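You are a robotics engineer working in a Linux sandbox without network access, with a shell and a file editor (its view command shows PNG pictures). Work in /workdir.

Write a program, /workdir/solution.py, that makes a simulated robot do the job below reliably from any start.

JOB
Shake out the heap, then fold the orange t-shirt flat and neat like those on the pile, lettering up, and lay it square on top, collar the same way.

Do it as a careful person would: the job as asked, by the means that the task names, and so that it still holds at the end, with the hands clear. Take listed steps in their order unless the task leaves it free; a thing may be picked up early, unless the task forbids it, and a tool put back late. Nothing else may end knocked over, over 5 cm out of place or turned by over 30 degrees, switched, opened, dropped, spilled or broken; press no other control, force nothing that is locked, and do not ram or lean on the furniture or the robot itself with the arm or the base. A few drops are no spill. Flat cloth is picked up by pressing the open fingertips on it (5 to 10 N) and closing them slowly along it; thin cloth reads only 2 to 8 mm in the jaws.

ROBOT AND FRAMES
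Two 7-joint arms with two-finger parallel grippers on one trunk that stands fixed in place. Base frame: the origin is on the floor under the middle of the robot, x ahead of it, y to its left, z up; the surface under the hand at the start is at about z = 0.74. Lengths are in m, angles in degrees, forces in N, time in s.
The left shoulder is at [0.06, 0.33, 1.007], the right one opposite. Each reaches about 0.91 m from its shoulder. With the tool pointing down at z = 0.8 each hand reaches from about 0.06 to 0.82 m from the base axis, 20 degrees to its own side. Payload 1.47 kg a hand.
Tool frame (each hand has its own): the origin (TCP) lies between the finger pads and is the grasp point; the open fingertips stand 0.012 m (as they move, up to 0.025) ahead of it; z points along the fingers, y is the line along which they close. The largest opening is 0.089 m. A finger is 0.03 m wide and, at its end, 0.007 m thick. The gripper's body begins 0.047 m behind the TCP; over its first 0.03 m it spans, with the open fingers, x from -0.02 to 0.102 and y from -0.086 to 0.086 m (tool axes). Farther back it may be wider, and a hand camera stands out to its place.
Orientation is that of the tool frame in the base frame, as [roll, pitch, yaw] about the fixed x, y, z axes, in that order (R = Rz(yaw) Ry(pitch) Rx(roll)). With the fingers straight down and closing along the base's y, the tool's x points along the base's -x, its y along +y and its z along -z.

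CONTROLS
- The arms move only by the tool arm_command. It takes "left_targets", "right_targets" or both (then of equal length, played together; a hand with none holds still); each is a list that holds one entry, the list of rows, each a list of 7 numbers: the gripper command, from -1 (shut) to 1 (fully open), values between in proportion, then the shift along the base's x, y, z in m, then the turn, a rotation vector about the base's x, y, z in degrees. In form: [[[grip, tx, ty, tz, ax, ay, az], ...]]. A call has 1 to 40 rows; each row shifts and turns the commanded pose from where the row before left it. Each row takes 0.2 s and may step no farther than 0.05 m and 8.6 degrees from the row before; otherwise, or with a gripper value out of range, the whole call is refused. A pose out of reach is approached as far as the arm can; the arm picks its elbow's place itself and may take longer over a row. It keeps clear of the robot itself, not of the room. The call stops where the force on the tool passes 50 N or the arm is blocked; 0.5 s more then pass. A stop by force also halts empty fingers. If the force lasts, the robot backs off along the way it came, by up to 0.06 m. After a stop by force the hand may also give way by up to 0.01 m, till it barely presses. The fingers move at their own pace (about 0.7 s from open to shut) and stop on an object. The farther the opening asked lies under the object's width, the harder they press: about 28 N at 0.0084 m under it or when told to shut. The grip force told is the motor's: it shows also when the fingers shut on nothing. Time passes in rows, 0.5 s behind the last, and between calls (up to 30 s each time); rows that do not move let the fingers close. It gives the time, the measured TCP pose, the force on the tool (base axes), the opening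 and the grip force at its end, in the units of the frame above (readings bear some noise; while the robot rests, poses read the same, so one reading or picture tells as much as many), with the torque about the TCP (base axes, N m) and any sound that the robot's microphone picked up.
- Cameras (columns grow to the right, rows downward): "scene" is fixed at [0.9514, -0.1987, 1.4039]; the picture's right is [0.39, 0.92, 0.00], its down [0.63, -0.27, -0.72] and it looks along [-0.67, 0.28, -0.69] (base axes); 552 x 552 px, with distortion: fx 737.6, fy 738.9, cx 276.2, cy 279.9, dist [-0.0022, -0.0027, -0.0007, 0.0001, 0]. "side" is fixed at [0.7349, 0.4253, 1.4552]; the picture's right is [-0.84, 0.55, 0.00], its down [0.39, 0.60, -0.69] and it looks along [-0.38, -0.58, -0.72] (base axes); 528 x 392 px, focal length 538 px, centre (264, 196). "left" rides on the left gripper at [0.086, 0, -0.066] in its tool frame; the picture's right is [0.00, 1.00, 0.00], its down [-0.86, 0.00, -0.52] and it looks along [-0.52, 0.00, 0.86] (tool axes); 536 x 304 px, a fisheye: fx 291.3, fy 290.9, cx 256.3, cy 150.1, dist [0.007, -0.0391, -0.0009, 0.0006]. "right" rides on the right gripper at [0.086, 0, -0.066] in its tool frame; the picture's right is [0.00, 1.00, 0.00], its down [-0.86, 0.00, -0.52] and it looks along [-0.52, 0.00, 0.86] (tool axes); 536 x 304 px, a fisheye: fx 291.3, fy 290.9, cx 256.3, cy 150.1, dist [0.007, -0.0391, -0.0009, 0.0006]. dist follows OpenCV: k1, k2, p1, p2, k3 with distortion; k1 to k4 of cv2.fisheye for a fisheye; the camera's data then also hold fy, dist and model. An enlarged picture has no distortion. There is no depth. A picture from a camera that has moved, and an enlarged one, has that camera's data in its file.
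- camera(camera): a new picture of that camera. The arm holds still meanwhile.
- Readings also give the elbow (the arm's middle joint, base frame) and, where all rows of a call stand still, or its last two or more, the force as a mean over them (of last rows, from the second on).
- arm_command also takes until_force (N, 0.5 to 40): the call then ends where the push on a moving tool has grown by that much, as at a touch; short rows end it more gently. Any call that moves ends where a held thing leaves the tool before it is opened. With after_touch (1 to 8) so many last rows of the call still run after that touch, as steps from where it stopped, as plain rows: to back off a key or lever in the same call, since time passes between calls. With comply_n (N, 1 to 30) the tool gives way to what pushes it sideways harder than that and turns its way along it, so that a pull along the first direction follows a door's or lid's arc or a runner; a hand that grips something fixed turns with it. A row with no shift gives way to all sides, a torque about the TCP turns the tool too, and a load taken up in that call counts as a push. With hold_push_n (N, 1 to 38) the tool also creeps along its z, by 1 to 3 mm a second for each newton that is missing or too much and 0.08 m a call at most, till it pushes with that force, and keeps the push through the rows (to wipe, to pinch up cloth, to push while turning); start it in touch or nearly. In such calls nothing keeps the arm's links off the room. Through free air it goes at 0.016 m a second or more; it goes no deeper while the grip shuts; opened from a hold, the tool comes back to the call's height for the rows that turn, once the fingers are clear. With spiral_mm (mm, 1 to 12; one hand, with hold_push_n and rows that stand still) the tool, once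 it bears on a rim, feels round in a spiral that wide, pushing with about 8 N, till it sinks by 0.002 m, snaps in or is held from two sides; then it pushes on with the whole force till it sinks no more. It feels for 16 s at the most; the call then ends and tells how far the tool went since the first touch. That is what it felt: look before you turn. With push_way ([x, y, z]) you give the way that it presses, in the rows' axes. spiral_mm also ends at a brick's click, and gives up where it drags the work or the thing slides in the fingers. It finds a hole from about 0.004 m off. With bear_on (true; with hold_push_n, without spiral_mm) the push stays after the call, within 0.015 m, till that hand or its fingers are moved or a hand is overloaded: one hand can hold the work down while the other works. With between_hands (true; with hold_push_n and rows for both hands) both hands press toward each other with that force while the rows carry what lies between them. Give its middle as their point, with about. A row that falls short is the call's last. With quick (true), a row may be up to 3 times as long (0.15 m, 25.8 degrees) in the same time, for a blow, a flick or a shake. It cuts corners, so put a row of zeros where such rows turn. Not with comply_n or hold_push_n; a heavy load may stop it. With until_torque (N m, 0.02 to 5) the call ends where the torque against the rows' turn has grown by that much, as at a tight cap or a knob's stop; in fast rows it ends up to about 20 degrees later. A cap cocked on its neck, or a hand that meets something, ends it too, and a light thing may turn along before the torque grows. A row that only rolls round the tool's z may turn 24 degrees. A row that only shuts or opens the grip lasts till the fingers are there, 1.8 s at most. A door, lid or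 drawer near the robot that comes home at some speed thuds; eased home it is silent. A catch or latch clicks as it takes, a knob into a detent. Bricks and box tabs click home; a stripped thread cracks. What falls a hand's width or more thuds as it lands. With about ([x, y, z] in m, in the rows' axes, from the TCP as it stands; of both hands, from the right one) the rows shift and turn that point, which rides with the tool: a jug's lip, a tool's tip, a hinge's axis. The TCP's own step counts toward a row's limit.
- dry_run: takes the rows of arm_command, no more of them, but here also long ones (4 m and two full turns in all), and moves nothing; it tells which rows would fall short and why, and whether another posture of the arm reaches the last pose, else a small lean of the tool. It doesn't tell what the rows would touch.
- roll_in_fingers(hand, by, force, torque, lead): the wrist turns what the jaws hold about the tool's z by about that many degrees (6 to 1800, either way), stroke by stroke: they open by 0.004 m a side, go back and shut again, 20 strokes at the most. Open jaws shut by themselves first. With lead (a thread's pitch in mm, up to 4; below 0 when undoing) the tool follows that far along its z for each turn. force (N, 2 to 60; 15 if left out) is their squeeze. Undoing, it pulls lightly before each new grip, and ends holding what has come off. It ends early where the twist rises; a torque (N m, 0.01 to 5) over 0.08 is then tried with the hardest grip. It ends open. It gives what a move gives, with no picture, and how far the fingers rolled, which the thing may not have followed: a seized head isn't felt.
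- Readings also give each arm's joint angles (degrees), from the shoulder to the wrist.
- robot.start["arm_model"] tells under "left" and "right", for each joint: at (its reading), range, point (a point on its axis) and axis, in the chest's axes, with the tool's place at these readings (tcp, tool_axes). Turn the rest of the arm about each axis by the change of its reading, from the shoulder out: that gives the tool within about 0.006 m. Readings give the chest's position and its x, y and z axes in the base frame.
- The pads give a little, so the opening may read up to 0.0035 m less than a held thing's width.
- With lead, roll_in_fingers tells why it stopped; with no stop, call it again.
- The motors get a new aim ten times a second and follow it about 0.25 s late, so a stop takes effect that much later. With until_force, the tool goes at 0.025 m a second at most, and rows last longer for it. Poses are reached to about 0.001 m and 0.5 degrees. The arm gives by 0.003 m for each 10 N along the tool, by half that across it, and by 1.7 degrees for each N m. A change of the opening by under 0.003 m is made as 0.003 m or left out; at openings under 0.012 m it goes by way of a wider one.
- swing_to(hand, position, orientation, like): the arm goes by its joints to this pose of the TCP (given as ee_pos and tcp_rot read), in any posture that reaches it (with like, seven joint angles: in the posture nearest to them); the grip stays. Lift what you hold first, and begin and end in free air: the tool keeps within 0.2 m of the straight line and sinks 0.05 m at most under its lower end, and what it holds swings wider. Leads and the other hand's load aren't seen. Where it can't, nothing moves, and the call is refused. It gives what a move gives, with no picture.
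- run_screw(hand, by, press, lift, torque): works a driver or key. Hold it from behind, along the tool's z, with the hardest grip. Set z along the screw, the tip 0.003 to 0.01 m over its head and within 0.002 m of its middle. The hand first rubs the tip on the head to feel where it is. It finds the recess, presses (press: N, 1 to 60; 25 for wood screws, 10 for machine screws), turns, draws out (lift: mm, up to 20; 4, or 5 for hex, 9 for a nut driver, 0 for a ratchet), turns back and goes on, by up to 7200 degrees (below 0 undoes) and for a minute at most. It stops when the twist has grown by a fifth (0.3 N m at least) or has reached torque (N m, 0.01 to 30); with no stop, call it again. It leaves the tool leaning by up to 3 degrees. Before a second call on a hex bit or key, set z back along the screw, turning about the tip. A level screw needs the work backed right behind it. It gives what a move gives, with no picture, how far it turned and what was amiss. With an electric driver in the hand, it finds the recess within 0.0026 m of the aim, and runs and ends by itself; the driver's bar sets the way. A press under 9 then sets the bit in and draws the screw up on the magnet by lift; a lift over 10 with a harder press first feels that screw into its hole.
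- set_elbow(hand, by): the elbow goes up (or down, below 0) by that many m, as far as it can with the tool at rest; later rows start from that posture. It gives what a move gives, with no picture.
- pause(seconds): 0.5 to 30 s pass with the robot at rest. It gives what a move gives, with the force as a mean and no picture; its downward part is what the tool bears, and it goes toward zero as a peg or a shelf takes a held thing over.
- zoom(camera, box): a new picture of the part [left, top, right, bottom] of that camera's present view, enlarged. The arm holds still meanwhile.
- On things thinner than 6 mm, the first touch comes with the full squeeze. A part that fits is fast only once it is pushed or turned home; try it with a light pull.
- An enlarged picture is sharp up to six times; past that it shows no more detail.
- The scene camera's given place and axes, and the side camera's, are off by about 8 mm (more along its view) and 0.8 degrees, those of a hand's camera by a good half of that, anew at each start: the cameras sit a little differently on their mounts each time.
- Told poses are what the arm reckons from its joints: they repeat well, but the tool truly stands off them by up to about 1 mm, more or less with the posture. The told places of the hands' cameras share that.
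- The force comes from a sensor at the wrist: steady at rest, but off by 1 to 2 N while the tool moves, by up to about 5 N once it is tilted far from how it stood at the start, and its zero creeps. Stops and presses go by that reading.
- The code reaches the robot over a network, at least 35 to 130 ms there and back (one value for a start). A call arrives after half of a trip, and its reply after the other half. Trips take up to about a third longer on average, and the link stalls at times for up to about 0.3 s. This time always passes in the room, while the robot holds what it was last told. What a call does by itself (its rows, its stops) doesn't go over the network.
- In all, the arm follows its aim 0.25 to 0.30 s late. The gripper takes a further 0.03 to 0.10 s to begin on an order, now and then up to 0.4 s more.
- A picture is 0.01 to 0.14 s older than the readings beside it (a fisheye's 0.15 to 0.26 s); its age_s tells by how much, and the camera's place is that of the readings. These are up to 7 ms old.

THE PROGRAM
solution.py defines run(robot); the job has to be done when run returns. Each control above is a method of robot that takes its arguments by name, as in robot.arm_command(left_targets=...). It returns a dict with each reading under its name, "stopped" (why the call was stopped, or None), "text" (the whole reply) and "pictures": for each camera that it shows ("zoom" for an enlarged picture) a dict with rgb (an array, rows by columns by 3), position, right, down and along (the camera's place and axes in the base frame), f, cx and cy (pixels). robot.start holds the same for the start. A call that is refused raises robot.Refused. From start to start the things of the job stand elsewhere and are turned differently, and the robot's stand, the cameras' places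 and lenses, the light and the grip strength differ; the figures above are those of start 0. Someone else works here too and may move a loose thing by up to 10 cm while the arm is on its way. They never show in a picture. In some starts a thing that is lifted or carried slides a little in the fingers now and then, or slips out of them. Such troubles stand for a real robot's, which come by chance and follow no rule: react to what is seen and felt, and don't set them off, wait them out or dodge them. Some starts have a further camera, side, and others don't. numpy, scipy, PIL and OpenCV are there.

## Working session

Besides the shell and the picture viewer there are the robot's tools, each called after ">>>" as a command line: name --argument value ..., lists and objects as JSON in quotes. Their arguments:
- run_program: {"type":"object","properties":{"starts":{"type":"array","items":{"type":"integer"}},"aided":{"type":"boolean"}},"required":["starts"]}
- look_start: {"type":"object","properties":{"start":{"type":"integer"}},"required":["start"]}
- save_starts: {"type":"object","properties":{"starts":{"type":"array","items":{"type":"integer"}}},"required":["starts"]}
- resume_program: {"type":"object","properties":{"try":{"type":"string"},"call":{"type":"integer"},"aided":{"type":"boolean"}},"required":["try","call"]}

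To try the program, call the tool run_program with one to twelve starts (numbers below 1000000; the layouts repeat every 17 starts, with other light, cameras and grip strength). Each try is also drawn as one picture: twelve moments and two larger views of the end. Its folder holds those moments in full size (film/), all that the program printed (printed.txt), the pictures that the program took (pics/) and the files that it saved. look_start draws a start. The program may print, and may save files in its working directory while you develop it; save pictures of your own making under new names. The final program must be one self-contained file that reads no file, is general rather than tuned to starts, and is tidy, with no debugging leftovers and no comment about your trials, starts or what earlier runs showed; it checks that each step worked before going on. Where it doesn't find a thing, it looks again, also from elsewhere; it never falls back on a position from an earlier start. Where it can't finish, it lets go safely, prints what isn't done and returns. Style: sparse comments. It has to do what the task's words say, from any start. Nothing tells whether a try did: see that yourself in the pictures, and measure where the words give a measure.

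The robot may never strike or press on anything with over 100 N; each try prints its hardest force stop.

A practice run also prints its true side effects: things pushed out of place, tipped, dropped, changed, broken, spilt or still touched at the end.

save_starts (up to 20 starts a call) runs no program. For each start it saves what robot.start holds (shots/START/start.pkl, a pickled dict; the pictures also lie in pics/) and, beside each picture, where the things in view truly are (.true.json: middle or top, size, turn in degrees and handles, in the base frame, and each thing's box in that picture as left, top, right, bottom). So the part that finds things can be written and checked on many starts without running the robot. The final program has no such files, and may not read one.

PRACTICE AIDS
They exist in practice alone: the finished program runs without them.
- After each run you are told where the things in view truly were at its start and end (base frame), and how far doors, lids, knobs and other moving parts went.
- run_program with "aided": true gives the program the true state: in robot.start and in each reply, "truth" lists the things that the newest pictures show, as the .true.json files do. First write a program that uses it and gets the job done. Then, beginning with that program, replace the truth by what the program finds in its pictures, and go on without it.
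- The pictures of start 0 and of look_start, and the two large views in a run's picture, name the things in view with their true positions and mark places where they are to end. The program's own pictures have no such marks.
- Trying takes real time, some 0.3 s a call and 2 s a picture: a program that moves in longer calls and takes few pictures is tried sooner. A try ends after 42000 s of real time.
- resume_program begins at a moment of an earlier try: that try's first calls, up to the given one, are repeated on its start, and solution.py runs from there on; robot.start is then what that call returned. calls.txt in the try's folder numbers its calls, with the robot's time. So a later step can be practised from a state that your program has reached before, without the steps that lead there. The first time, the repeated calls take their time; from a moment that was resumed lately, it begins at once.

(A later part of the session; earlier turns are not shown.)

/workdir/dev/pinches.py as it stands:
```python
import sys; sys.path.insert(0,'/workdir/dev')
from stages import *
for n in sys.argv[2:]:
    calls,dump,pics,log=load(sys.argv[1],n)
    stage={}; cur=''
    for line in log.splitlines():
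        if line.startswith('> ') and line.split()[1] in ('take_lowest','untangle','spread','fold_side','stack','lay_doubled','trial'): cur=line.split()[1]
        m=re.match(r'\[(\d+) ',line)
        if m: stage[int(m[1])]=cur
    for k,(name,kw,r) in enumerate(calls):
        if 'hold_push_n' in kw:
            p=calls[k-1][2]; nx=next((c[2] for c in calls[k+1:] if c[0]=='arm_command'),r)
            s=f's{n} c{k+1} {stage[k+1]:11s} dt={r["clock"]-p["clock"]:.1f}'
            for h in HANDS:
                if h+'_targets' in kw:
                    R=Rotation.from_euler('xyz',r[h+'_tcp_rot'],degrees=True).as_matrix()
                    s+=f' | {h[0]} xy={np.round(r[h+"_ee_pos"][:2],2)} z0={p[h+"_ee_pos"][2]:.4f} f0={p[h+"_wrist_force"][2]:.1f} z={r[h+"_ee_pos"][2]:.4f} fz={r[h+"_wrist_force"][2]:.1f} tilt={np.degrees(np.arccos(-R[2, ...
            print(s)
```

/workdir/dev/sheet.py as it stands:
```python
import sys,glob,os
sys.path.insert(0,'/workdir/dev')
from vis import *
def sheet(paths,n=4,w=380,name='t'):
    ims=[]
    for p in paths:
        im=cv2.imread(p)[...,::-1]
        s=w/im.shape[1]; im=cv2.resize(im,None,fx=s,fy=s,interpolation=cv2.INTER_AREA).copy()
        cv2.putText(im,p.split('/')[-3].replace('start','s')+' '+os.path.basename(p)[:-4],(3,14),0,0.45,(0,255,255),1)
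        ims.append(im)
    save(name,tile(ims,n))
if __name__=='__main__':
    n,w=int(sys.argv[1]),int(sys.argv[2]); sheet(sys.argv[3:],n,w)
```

View /workdir/v/t.png

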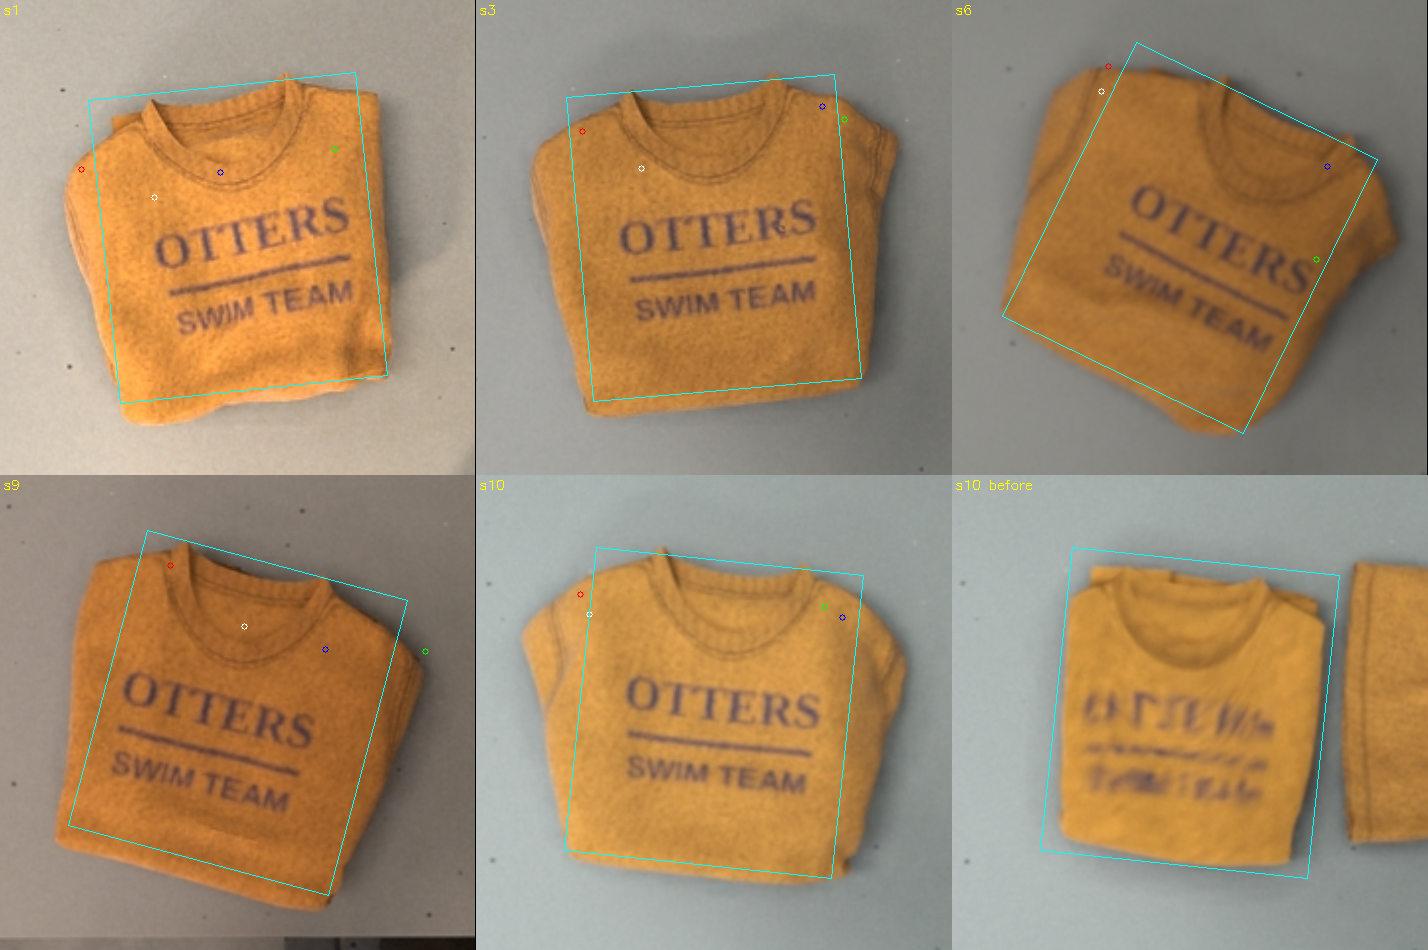

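```bash
cd /workdir; sed -n 1,200p runs/009_start8/log.txt | grep -vE '^    [lr] ' | sed -n 14,50p | cut -c1-200; python3 dev/sheet.py 3 520 $(ls runs/009_start8/pics/*left.png | sed -n 2,4p) $(ls runs/009_start7/pics/*left.png | sed -n 2,4p) $(ls runs/009_start6/pics/*left.png | sed -n 2,3p) $(ls runs/009_start6/pics/*right.png | sed -n 2,2p) $(ls runs/009_start5/pics/*right.png | sed -n 2,4p)
```

```text
  = Pile {'frame': ('Frame', [0.393, 0.347], 0.0), 'width': 0.206, 'length': 0.238, 'whole': np.True_, 'corners': [[0.266, 0.236], [0.52, 0.236], [0.52, 0.458], [0.266, 0.458]]}
[9 t=16.4] arm_command 4 {} 
[10 t=16.4] zoom left [([[0.446, 0.015, 0.742], [0.522, 0.033, 0.741], [0.544, -0.088, 0.741], [0.466, 0.083, 0.743]], [0.618, -0.043, 0.741], 0.17)]
> untangle ('View', 0.03, 210)
> pinch {'right': [0.437, 0.07]} {'right': -30.613}
[11 t=19.6] arm_command 8 {} 
[12 t=22.6] arm_command 6 {'hold_push_n': 7} 
> take_lowest right
[13 t=26.9] arm_command 18 {} 
[14 t=26.9] camera left [([[0.685, 0.047, 1.114], [0.636, 0.108, 0.97], [0.66, 0.07, 0.955], [0.674, 0.067, 1.343]], [0.685, -0.011, 1.129], 0.1)]
[15 t=29.4] arm_command 8 {} 
[16 t=29.4] camera left [([[0.54, -0.244, 0.745], [0.552, -0.025, 0.742], [0.596, -0.051, 0.746], [0.509, -0.255, 0.951]], [0.509, -0.263, 0.751], 0.17)]
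[17 t=31.0] arm_command 3 {} 
[18 t=31.0] camera left [([[0.547, -0.236, 0.742], [0.553, -0.028, 0.745], [0.596, -0.054, 0.747], [0.489, -0.291, 0.828]], [0.506, -0.255, 0.742], 0.22)]
TROUBLE in take_lowest : the shirt's lowest point lies under the hand
> recover
[19 t=32.5] pause 0 {'seconds': 0.8} 
[20 t=34.9] arm_command 7 {} 
> untangle None
> take_lowest right
[21 t=39.4] arm_command 19 {} 
[22 t=39.4] camera left [([[0.689, 0.038, 1.116], [0.635, 0.13, 0.977], [0.648, 0.087, 0.957], [0.676, 0.071, 1.345]], [0.699, 0.005, 1.129], 0.11)]
[23 t=42.5] arm_command 8 {} 
[24 t=42.5] camera left [([[0.545, -0.26, 0.745], [0.55, -0.031, 0.746], [0.564, -0.052, 0.744], [0.511, -0.25, 0.956]], [0.506, -0.276, 0.754], 0.18)]
[25 t=44.7] arm_command 3 {} 
[26 t=44.7] camera left [([[0.55, -0.258, 0.744], [0.548, -0.035, 0.751], [0.563, -0.055, 0.745], [0.488, -0.291, 0.827]], [0.515, -0.27, 0.742], 0.23)]
TROUBLE in take_lowest : the shirt's lowest point lies under the hand
> recover
[27 t=46.2] pause 0 {'seconds': 0.8} 
[28 t=48.6] arm_command 7 {} 
> untangle None
> take_lowest right
[29 t=53.1] arm_command 19 {} 
[30 t=53.1] camera left [([[0.695, 0.056, 1.114], [0.627, 0.128, 0.975], [0.641, 0.085, 0.958], [0.677, 0.074, 1.346]], [0.708, 0.022, 1.129], 0.1)]
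[31 t=55.6] arm_command 8 {} 
[32 t=55.6] camera left [([[0.547, -0.255, 0.748], [0.527, -0.034, 0.751], [0.569, -0.049, 0.749], [0.513, -0.248, 0.956]], [0.509, -0.276, 0.755], 0.18)]
[33 t=57.0] arm_command 3 {} 
```

View /workdir/v/t.png

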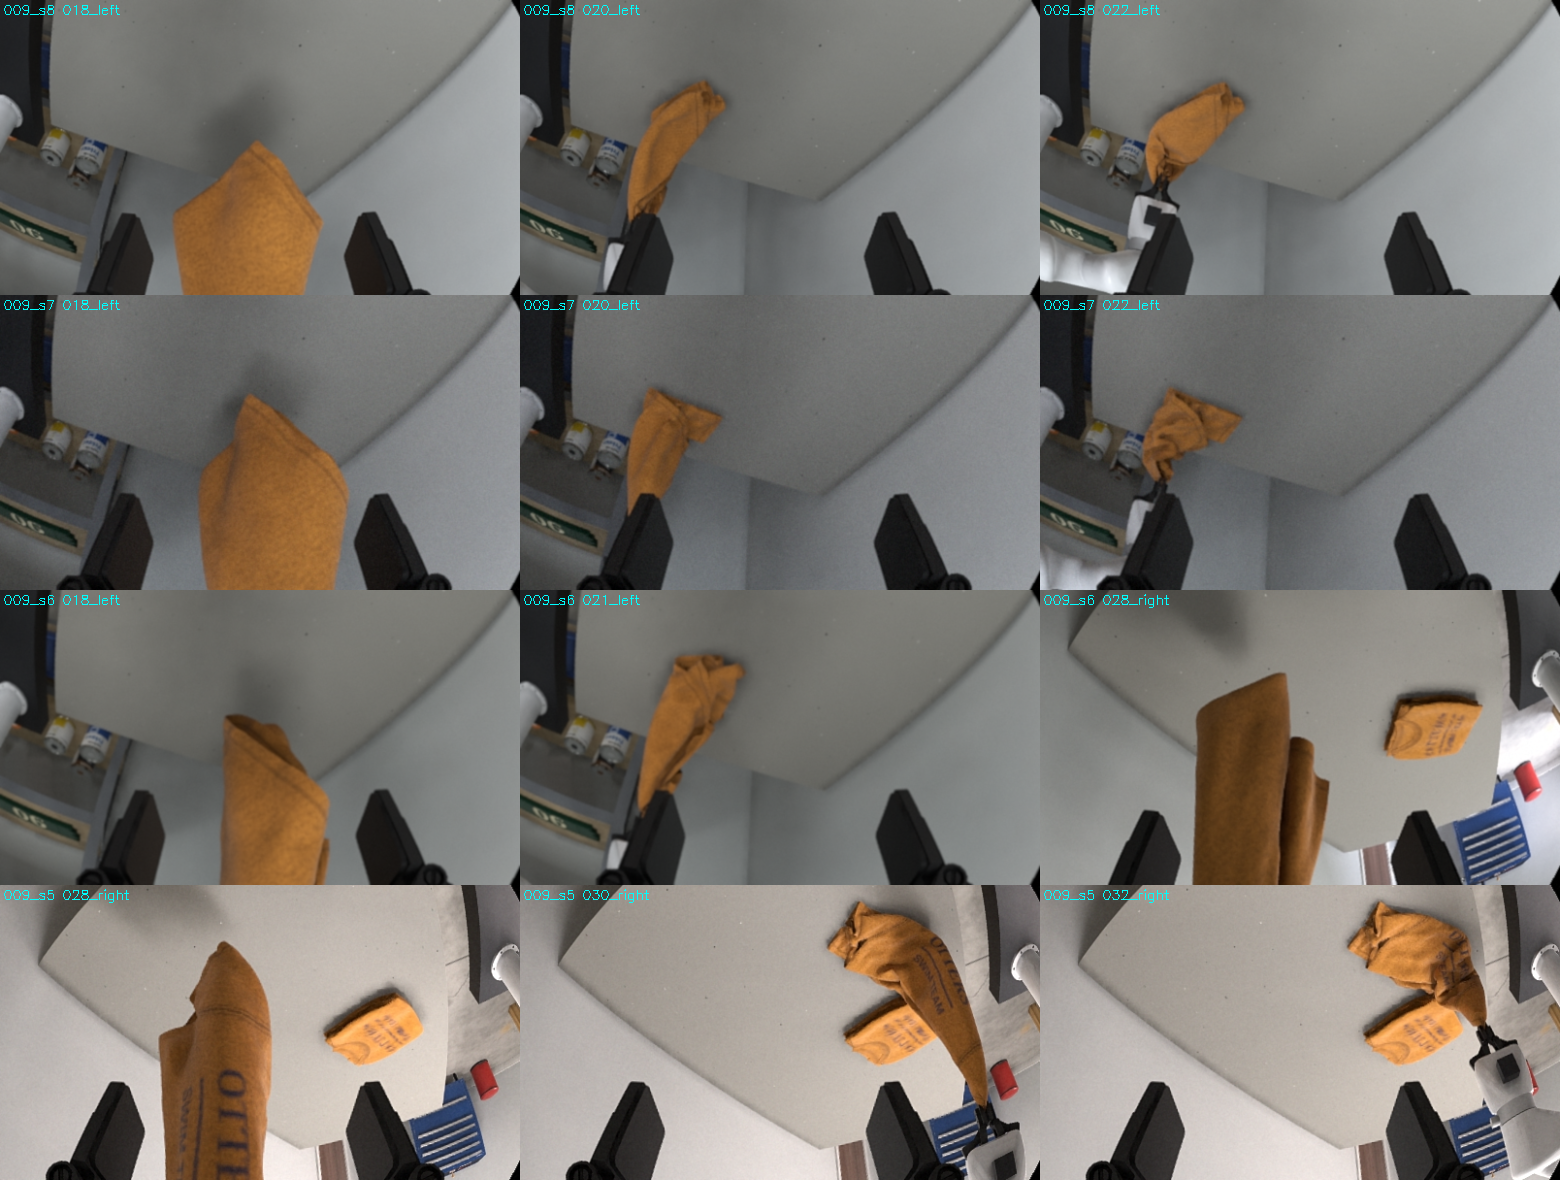

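```bash
cd /workdir; python3 dev/pinches.py 009 0 1 2 3 4 5 6 7 8 9 10 11 | grep -vE 'stack|fold_side' | sed -E 's/z0=\S+ f0=/f0=/g' | cut -c1-200; sed -n '/^\[121 /,$p' runs/009_start11/log.txt | cut -c1-220
```

```text
s0 c13 untangle    dt=2.8 | r xy=[ 0.65 -0.02] f0=4.7 z=0.7709 fz=6.5 tilt=0 w=8.0->8.0
s0 c19 take_lowest dt=2.8 | l xy=[ 0.58 -0.  ] f0=0.0 z=0.7666 fz=7.3 tilt=0 w=6.4->6.4
s0 c26 take_lowest dt=7.6 | r xy=[0.57 0.  ] f0=3.1 z=0.7718 fz=7.0 tilt=0 w=8.3->6.7
s0 c37 spread      dt=7.6 | l xy=[0.64 0.06] f0=0.6 z=0.7689 fz=7.1 tilt=1 w=6.1->4.5 | r xy=[ 0.74 -0.24] f0=3.4 z=0.7696 fz=7.0 tilt=0 w=8.3->8.3
s0 c48 untangle    dt=3.4 | l xy=[0.58 0.22] f0=-0.1 z=0.7671 fz=6.1 tilt=0 w=4.8->4.5
s0 c54 take_lowest dt=3.4 | r xy=[0.65 0.09] f0=0.4 z=0.7692 fz=7.0 tilt=9 w=4.8->4.8
s0 c61 take_lowest dt=7.4 | l xy=[ 0.64 -0.01] f0=-0.4 z=0.7670 fz=7.2 tilt=1 w=4.8->4.5
s0 c73 spread      dt=7.8 | l xy=[0.48 0.05] f0=0.4 z=0.7668 fz=7.9 tilt=0 w=4.0->4.0 | r xy=[ 0.73 -0.23] f0=1.5 z=0.7693 fz=7.0 tilt=0 w=6.7->6.4
s1 c13 untangle    dt=2.6 | r xy=[ 0.65 -0.02] f0=4.5 z=0.7710 fz=7.5 tilt=0 w=8.4->7.9
s1 c19 take_lowest dt=3.6 | l xy=[0.61 0.01] f0=0.2 z=0.7660 fz=7.2 tilt=0 w=3.5->3.5
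s1 c26 take_lowest dt=3.2 | r xy=[0.59 0.06] f0=-0.1 z=0.7673 fz=6.8 tilt=1 w=4.0->4.0
s1 c37 spread      dt=3.5 | l xy=[0.47 0.07] f0=0.4 z=0.7663 fz=6.7 tilt=0 w=4.0->4.0 | r xy=[ 0.72 -0.23] f0=0.6 z=0.7691 fz=6.6 tilt=0 w=4.8->4.4
s2 c12 untangle    dt=7.3 | r xy=[ 0.65 -0.02] f0=2.2 z=0.7693 fz=7.0 tilt=0 w=7.3->6.5
s2 c18 take_lowest dt=2.6 | l xy=[0.63 0.01] f0=1.2 z=0.7680 fz=7.4 tilt=0 w=3.6->3.6
s2 c25 take_lowest dt=2.6 | r xy=[0.58 0.06] f0=-0.1 z=0.7665 fz=6.4 tilt=0 w=3.1->3.1
s2 c36 spread      dt=7.3 | l xy=[0.46 0.04] f0=0.2 z=0.7670 fz=6.4 tilt=0 w=3.6->3.6 | r xy=[ 0.73 -0.23] f0=-0.3 z=0.7684 fz=6.7 tilt=0 w=7.5->4.4
s2 c57 untangle    dt=3.0 | l xy=[0.56 0.24] f0=-0.2 z=0.7672 fz=6.0 tilt=1 w=3.1->3.1
s2 c63 take_lowest dt=2.6 | r xy=[0.67 0.12] f0=-0.4 z=0.7707 fz=7.3 tilt=17 w=3.1->3.1
s2 c70 take_lowest dt=7.2 | l xy=[0.64 0.02] f0=2.2 z=0.7684 fz=6.9 tilt=1 w=5.7->2.3
s2 c82 lay_doubled dt=7.0 | l xy=[0.66 0.26] f0=-0.1 z=0.7677 fz=7.1 tilt=0 w=6.8->3.6 | r xy=[ 0.72 -0.24] f0=0.0 z=0.7684 fz=7.2 tilt=1 w=7.5->3.9
s2 c93 lay_doubled dt=7.6 | l xy=[0.61 0.21] f0=0.4 z=0.7687 fz=5.9 tilt=0 w=7.3->6.8 | r xy=[ 0.74 -0.23] f0=-0.1 z=0.7668 fz=8.0 tilt=0 w=7.5->7.3
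s2 c103 take_lowest dt=7.3 | l xy=[0.67 0.22] f0=1.9 z=0.7695 fz=7.2 tilt=1 w=7.3->7.3
s3 c12 untangle    dt=7.2 | r xy=[ 0.65 -0.02] f0=5.1 z=0.7715 fz=7.2 tilt=0 w=8.7->0.0
s3 c19 untangle    dt=2.6 | r xy=[0.78 0.  ] f0=8.7 z=0.7727 fz=6.9 tilt=30 w=4.2->3.0
s3 c25 take_lowest dt=2.4 | l xy=[ 0.59 -0.02] f0=0.2 z=0.7672 fz=7.1 tilt=0 w=4.6->4.6
s3 c32 take_lowest dt=2.8 | r xy=[0.62 0.04] f0=0.0 z=0.7685 fz=7.1 tilt=0 w=4.2->3.4
s3 c43 spread      dt=7.0 | l xy=[0.46 0.07] f0=0.3 z=0.7671 fz=6.9 tilt=0 w=3.4->3.4 | r xy=[ 0.72 -0.23] f0=1.4 z=0.7703 fz=6.9 tilt=0 w=8.0->3.4
s4 c12 untangle    dt=3.0 | r xy=[ 0.65 -0.02] f0=4.1 z=0.7707 fz=7.4 tilt=0 w=8.1->7.3
s4 c18 take_lowest dt=7.4 | l xy=[0.6  0.01] f0=0.0 z=0.7669 fz=7.1 tilt=1 w=4.4->4.4
s4 c25 take_lowest dt=7.8 | r xy=[0.64 0.07] f0=0.2 z=0.7655 fz=5.9 tilt=3 w=3.1->3.1
s4 c36 spread      dt=8.0 | l xy=[0.47 0.09] f0=-0.4 z=0.7666 fz=7.8 tilt=0 w=4.4->4.4 | r xy=[ 0.74 -0.23] f0=1.4 z=0.7681 fz=6.4 tilt=0 w=3.9->3.9
s4 c66 untangle    dt=3.2 | r xy=[ 0.46 -0.25] f0=1.2 z=0.7686 fz=6.8 tilt=0 w=3.9->3.6
s4 c72 take_lowest dt=2.9 | l xy=[ 0.65 -0.  ] f0=1.0 z=0.7694 fz=7.5 tilt=0 w=7.3->7.3
s4 c79 take_lowest dt=7.6 | r xy=[0.56 0.03] f0=0.2 z=0.7673 fz=6.4 tilt=1 w=3.1->2.9
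s4 c90 lay_doubled dt=4.8 | l xy=[0.62 0.19] f0=0.4 z=0.7668 fz=6.2 tilt=0 w=3.9->3.9 | r xy=[ 0.73 -0.23] f0=0.2 z=0.7679 fz=6.8 tilt=0 w=3.9->3.6
s4 c100 spread      dt=8.0 | l xy=[0.46 0.02] f0=0.3 z=0.7665 fz=8.2 tilt=0 w=4.4->3.9 | r xy=[ 0.69 -0.23] f0=0.5 z=0.7690 fz=7.0 tilt=0 w=6.0->5.2
s4 c112 untangle    dt=3.0 | r xy=[ 0.72 -0.24] f0=4.2 z=0.7717 fz=6.9 tilt=0 w=8.1->7.3
s5 c12 untangle    dt=2.9 | r xy=[ 0.65 -0.02] f0=3.0 z=0.7706 fz=7.6 tilt=0 w=7.9->7.6
s5 c18 take_lowest dt=3.7 | l xy=[0.61 0.  ] f0=-0.1 z=0.7664 fz=7.2 tilt=1 w=4.3->4.3
s5 c33 take_lowest dt=3.3 | r xy=[0.55 0.04] f0=0.0 z=0.7671 fz=7.8 tilt=0 w=4.0->4.0
s5 c40 take_lowest dt=7.2 | l xy=[0.68 0.03] f0=0.9 z=0.7669 fz=6.9 tilt=0 w=4.3->4.0
s5 c52 spread      dt=7.9 | l xy=[0.47 0.05] f0=-0.1 z=0.7669 fz=6.3 tilt=0 w=3.6->3.6 | r xy=[ 0.73 -0.23] f0=0.8 z=0.7684 fz=8.0 tilt=1 w=5.0->4.3
s5 c73 untangle    dt=3.3 | r xy=[ 0.39 -0.24] f0=-0.1 z=0.7671 fz=7.4 tilt=0 w=4.3->4.3
s5 c79 take_lowest dt=2.9 | l xy=[ 0.7  -0.02] f0=0.3 z=0.7684 fz=7.7 tilt=9 w=5.9->5.9
s5 c86 take_lowest dt=2.9 | r xy=[0.64 0.02] f0=1.0 z=0.7692 fz=7.4 tilt=1 w=7.3->6.9
s5 c97 lay_doubled dt=3.7 | l xy=[0.66 0.18] f0=0.7 z=0.7680 fz=6.7 tilt=0 w=3.6->3.6 | r xy=[ 0.7  -0.24] f0=3.1 z=0.7699 fz=6.9 tilt=0 w=5.0->5.0
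s5 c107 spread      dt=7.7 | l xy=[0.61 0.02] f0=0.2 z=0.7668 fz=6.2 tilt=1 w=4.3->4.3 | r xy=[ 0.69 -0.24] f0=1.2 z=0.7675 fz=7.2 tilt=1 w=4.0->4.0
s5 c119 untangle    dt=3.1 | r xy=[ 0.38 -0.24] f0=4.4 z=0.7709 fz=7.0 tilt=0 w=4.3->4.3
s6 c12 untangle    dt=7.2 | r xy=[0.44 0.07] f0=2.7 z=0.7701 fz=7.2 tilt=0 w=8.4->4.0
s6 c18 take_lowest dt=7.2 | l xy=[0.59 0.  ] f0=0.4 z=0.7669 fz=6.8 tilt=0 w=8.4->8.4
s6 c25 take_lowest dt=7.1 | r xy=[0.66 0.05] f0=0.4 z=0.7687 fz=7.0 tilt=5 w=8.4->4.0
s6 c36 spread      dt=7.4 | l xy=[0.49 0.03] f0=0.0 z=0.7670 fz=6.8 tilt=0 w=7.6->3.6 | r xy=[ 0.72 -0.28] f0=1.4 z=0.7683 fz=7.0 tilt=0 w=8.0->4.8
s7 c12 untangle    dt=7.3 | r xy=[0.44 0.07] f0=4.0 z=0.7701 fz=6.9 tilt=0 w=8.4->4.8
s8 c12 untangle    dt=3.0 | r xy=[0.44 0.07] f0=3.7 z=0.7708 fz=6.4 tilt=0 w=8.1->7.3
s9 c12 untangle    dt=3.3 | r xy=[0.43 0.07] f0=1.5 z=0.7692 fz=6.6 tilt=1 w=7.3->6.4
s9 c74 take_lowest dt=3.2 | l xy=[ 0.6  -0.04] f0=2.4 z=0.7688 fz=6.9 tilt=1 w=4.0->4.0
s9 c81 take_lowest dt=3.6 | r xy=[0.62 0.01] f0=0.3 z=0.7667 fz=7.4 tilt=0 w=4.0->4.0
s9 c92 spread      dt=8.0 | l xy=[0.73 0.22] f0=1.9 z=0.7668 fz=7.1 tilt=0 w=4.0->4.0 | r xy=[ 0.5  -0.12] f0=0.3 z=0.7671 fz=7.1 tilt=0 w=4.4->4.0
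s10 c12 untangle    dt=7.3 | r xy=[ 0.65 -0.02] f0=6.3 z=0.7703 fz=7.0 tilt=0 w=8.4->0.0
s10 c19 untangle    dt=2.9 | l xy=[0.73 0.18] f0=8.4 z=0.7725 fz=6.8 tilt=0 w=3.2->2.7
s10 c25 take_lowest dt=2.7 | r xy=[0.62 0.08] f0=0.3 z=0.7670 fz=6.6 tilt=1 w=3.6->3.6
s10 c32 take_lowest dt=5.5 | l xy=[ 0.67 -0.02] f0=7.4 z=0.7709 fz=8.7 tilt=45 w=3.6->3.6
s10 c43 spread      dt=7.4 | l xy=[0.74 0.27] f0=1.7 z=0.7697 fz=7.1 tilt=1 w=8.0->3.2 | r xy=[0.47 0.04] f0=0.0 z=0.7665 fz=7.6 tilt=1 w=3.6->3.2
s11 c12 untangle    dt=7.3 | r xy=[0.44 0.07] f0=4.6 z=0.7711 fz=7.5 tilt=0 w=8.4->0.0
s11 c19 untangle    dt=7.8 | r xy=[ 0.55 -0.07] f0=1.2 z=0.7699 fz=7.7 tilt=1 w=8.0->3.6
s11 c31 untangle    dt=2.7 | r xy=[ 0.65 -0.16] f0=0.1 z=0.7682 fz=6.7 tilt=0 w=4.8->4.4
s11 c37 take_lowest dt=3.3 | l xy=[ 0.61 -0.04] f0=3.0 z=0.7688 fz=7.4 tilt=0 w=2.8->2.8
s11 c44 take_lowest dt=2.6 | r xy=[0.67 0.04] f0=-0.2 z=0.7714 fz=6.9 tilt=6 w=5.6->4.4
s11 c56 lay_doubled dt=3.3 | l xy=[0.73 0.19] f0=0.1 z=0.7676 fz=6.8 tilt=1 w=2.8->2.8 | r xy=[ 0.63 -0.28] f0=0.4 z=0.7687 fz=6.9 tilt=1 w=4.0->4.0
s11 c66 lay_doubled dt=7.2 | l xy=[0.73 0.18] f0=-0.6 z=0.7670 fz=6.9 tilt=1 w=4.0->3.6 | r xy=[ 0.63 -0.28] f0=1.9 z=0.7703 fz=7.1 tilt=0 w=7.6->3.2
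s11 c73 take_lowest dt=2.7 | r xy=[ 0.54 -0.03] f0=0.3 z=0.7688 fz=7.4 tilt=1 w=4.0->4.0
s11 c80 take_lowest dt=3.2 | l xy=[0.52 0.06] f0=0.7 z=0.7686 fz=6.4 tilt=0 w=3.6->3.6
s11 c91 spread      dt=5.6 | l xy=[0.74 0.22] f0=1.7 z=0.7688 fz=7.3 tilt=0 w=4.0->3.6 | r xy=[ 0.5  -0.04] f0=-0.1 z=0.7686 fz=6.5 tilt=0 w=3.2->2.8
s11 c112 untangle    dt=3.0 | r xy=[ 0.58 -0.28] f0=4.4 z=0.7704 fz=5.9 tilt=0 w=2.8->2.4
s11 c118 take_lowest dt=2.7 | l xy=[0.65 0.03] f0=0.6 z=0.7676 fz=7.1 tilt=0 w=4.4->4.4
[121 t=265.6] camera right [([[0.675, 0.037, 1.09], [0.677, -0.011, 1.359], [0.68, 0.02, 1.027], [0.691, -0.091, 0.877]], [0.669, 0.018, 0.926], 0.11)]
[122 t=268.1] arm_command 8 {} 
    l p=[0.4, 0.221, 1.088] w=0.0044 f=[0.1, 0.1, -0.1] q=[36, -24, -14, 120, -6, 84, 114] room 0.174
    r p=[0.559, -0.16, 1.169] w=0.0884 f=[-0.5, 0.0, -0.1] q=[72, 56, -120, 82, 76, 116, 103] room 0.102 gap 0.269
[123 t=268.1] camera right [([[0.372, 0.214, 0.776], [0.401, 0.22, 1.06], [0.416, 0.188, 0.741], [0.606, 0.036, 0.747]], [0.471, 0.173, 0.744], 0.17)]
> pinch {'right': [0.399, 0.53]} {'right': -71.481}
[124 t=271.7] arm_command 11 {} 
    l p=[0.4, 0.22, 1.088] w=0.0044 f=[0.4, -0.5, 0.1] q=[36, -24, -14, 120, -6, 84, 114] room 0.174
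    r p=[0.458, 0.273, 0.969] w=0.0336 f=[-0.1, -0.1, -0.2] q=[78, 103, -134, 76, 156, 117, 127] room 0.016 gap 0.000
    ! right hand out of reach, approached as far as the arm can: row 5 (row 5: the arm would meet the other arm; short by 0.084 m and 6.0 degrees)
TROUBLE in pinch : a hand fell short of its place
> recover
TIME UP
```

```bash
cd /workdir; for n in 0 1 2 3 4 5 6 9 10 11; do echo "== $n"; grep -E '^  = (take_lowest|untangle|Doubled|lay_doubled)|^> (spread |fold_side|stack)' runs/009_start$n/log.txt | sed -E "s/'middle': [^]]*\], //; s/'line.*'fit'/fit/" | cut -c1-170 | awk '/take_lowest/{printf "%s ",$3; next}{print}' | grep -v fold_side; done
```

```text
== 0
0.458 0.57   = untangle ('Hold', 0.505)
  = Doubled {'miss': 0.021, 'held': [[-0.175, 0.0], [0.148, 0.435]], fit: [0.0, -0.12, -0.07]}
> spread [[0.734, -0.237], [0.637, 0.062]] [0.781, 0.072] False
0.468 0.59   = untangle ('Hold', 0.553)
  = Doubled {'miss': 0.007, 'held': [[-0.175, 0.0], [0.208, 0.39]], fit: [-0.02, -0.06, 0.0]}
> spread [[0.728, -0.232], [0.484, 0.047]] [0.657, 0.057] True
> stack ('Frame', [0.55, -0.019], 89.198) 0.22
== 1
0.416 0.6   = untangle ('Hold', 0.581)
  = Doubled {'miss': 0.005, 'held': [[-0.175, 0.0], [0.268, 0.345]], fit: [0.01, -0.12, -0.014]}
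> spread [[0.724, -0.226], [0.465, 0.073]] [0.631, 0.094] True
> stack ('Frame', [0.546, -0.003], 90.032) 0.218
== 2
0.468 0.6   = untangle ('Hold', 0.578)
  = Doubled {'miss': 0.006, 'held': [[-0.175, 0.0], [0.268, 0.345]], fit: [0.0, -0.06, -0.02]}
> spread [[0.729, -0.231], [0.459, 0.036]] [0.633, 0.068] True
0.488 0.584   = untangle ('Hold', 0.545)
  = Doubled {'miss': 0.009, 'held': [[-0.175, 0.0], [0.102, 0.458]], fit: [0.01, -0.12, -0.035]}
  = lay_doubled ('Hold', 0.5)
  = Doubled {'miss': 0.009, 'held': [[-0.175, 0.0], [0.102, 0.458]], fit: [0.0, 0, -0.052]}
  = lay_doubled ('Hold', 0.5)
0.6 
== 3
0.6 0.6   = untangle ('Hold', 0.576)
  = Doubled {'miss': 0.006, 'held': [[-0.175, 0.0], [0.268, 0.345]], fit: [0.01, -0.12, -0.011]}
> spread [[0.721, -0.228], [0.461, 0.068]] [0.628, 0.087] True
> stack ('Frame', [0.538, -0.026], 91.035) 0.218
== 4
0.416 0.6   = untangle ('Hold', 0.598)
  = Doubled {'miss': 0.005, 'held': [[-0.175, 0.0], [0.268, 0.345]], fit: [0.02, -0.12, -0.016]}
> spread [[0.737, -0.229], [0.469, 0.09]] [0.634, 0.108] True
0.508 0.554   = untangle ('Hold', 0.494)
  = Doubled {'miss': 0.014, 'held': [[-0.175, 0.0], [0.102, 0.458]], fit: [-0.02, -0.12, -0.011]}
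  = lay_doubled ('Hold', 0.5)
  = Doubled {'miss': 0.009, 'held': [[-0.175, 0.0], [0.268, 0.345]], fit: [0.0, -0.12, -0.013]}
> spread [[0.692, -0.231], [0.461, 0.02]] [0.628, 0.039] False
== 5
0.44 0.6 0.6   = untangle ('Hold', 0.588)
  = Doubled {'miss': 0.006, 'held': [[-0.175, 0.0], [0.268, 0.345]], fit: [0.0, -0.12, -0.025]}
> spread [[0.726, -0.232], [0.472, 0.056]] [0.641, 0.081] True
0.538 0.524   = untangle ('Hold', 0.506)
  = Doubled {'miss': 0.013, 'held': [[-0.175, 0.0], [0.102, 0.458]], fit: [0.04, -0.06, 0.006]}
  = lay_doubled ('Hold', 0.5)
  = Doubled {'miss': 0.017, 'held': [[-0.175, 0.0], [0.148, 0.435]], fit: [-0.04, 0, -0.07]}
> spread [[0.691, -0.237], [0.602, 0.021]] [0.772, 0.014] True
== 6
0.474 0.562   = untangle ('Hold', 0.573)
  = Doubled {'miss': 0.015, 'held': [[-0.175, 0.0], [0.208, 0.39]], fit: [-0.01, -0.12, 0.0]}
> spread [[0.715, -0.279], [0.488, 0.03]] [0.661, 0.032] True
> stack ('Frame', [0.541, -0.074], 89.94) 0.214
== 9
0.472 0.6   = untangle ('Hold', 0.547)
  = Doubled {'miss': 0.009, 'held': [[-0.175, 0.0], [0.208, 0.39]], fit: [-0.01, 0.12, -0.002]}
> spread [[0.726, 0.224], [0.497, -0.121]] [0.666, -0.126] True
> stack ('Frame', [0.541, -0.06], -89.02) 0.222
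== 10
0.356 0.6   = untangle ('Hold', 0.538)
  = Doubled {'miss': 0.006, 'held': [[-0.175, 0.0], [0.268, 0.345]], fit: [0.04, 0, -0.031]}
> spread [[0.739, 0.267], [0.468, 0.04]] [0.642, -0.001] True
> stack ('Frame', [0.544, 0.004], -89.438) 0.21
== 11
0.6 0.554   = untangle ('Hold', 0.526)
  = Doubled {'miss': 0.009, 'held': [[-0.175, 0.0], [0.102, 0.458]], fit: [0.0, 0.12, -0.025]}
  = lay_doubled ('Hold', 0.5)
  = Doubled {'miss': 0.014, 'held': [[-0.175, 0.0], [0.102, 0.458]], fit: [-0.01, 0.06, -0.044]}
  = lay_doubled ('Hold', 0.5)
0.588 0.6   = untangle ('Hold', 0.55)
  = Doubled {'miss': 0.004, 'held': [[-0.175, 0.0], [0.268, 0.345]], fit: [0.02, 0.06, -0.057]}
> spread [[0.735, 0.219], [0.495, -0.044]] [0.669, -0.073] True
0.558 
```

```bash
cd /workdir; python3 dev/sheet.py 5 300 runs/009_start0/pics/{038,040,053,055}_scene.png runs/009_start0/pics/042*zoom.png $(ls runs/009_start4/pics/*scene.png | tail -6) $(ls runs/009_start5/pics/*scene.png | tail -6) $(ls runs/009_start2/pics/*scene.png | tail -4) 2>&1 | tail -1; ls runs/009_start0/pics | grep png | tr '\n' ' '
```

```text
TypeError: 'NoneType' object is not subscriptable
000_left.png 000_right.png 000_scene.png 000_side.png 005_zoom.png 007_zoom.png 011_zoom.png 013_zoom.png 019_left.png 021_left.png 028_right.png 030_right.png 038_scene.png 040_scene.png 043_zoom.png 052_scene.png 054_scene.png 057_zoom.png 063_right.png 065_right.png 071_left.png 074_left.png 082_scene.png 084_scene.png 088_zoom.png 096_scene.png 098_scene.png 102_zoom.png 107_scene.png 109_scene.png 112_zoom.png 117_scene.png 119_scene.png 124_zoom.png 126_zoom.png 132_scene.png 134_scene.png 138_zoom.png 
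```

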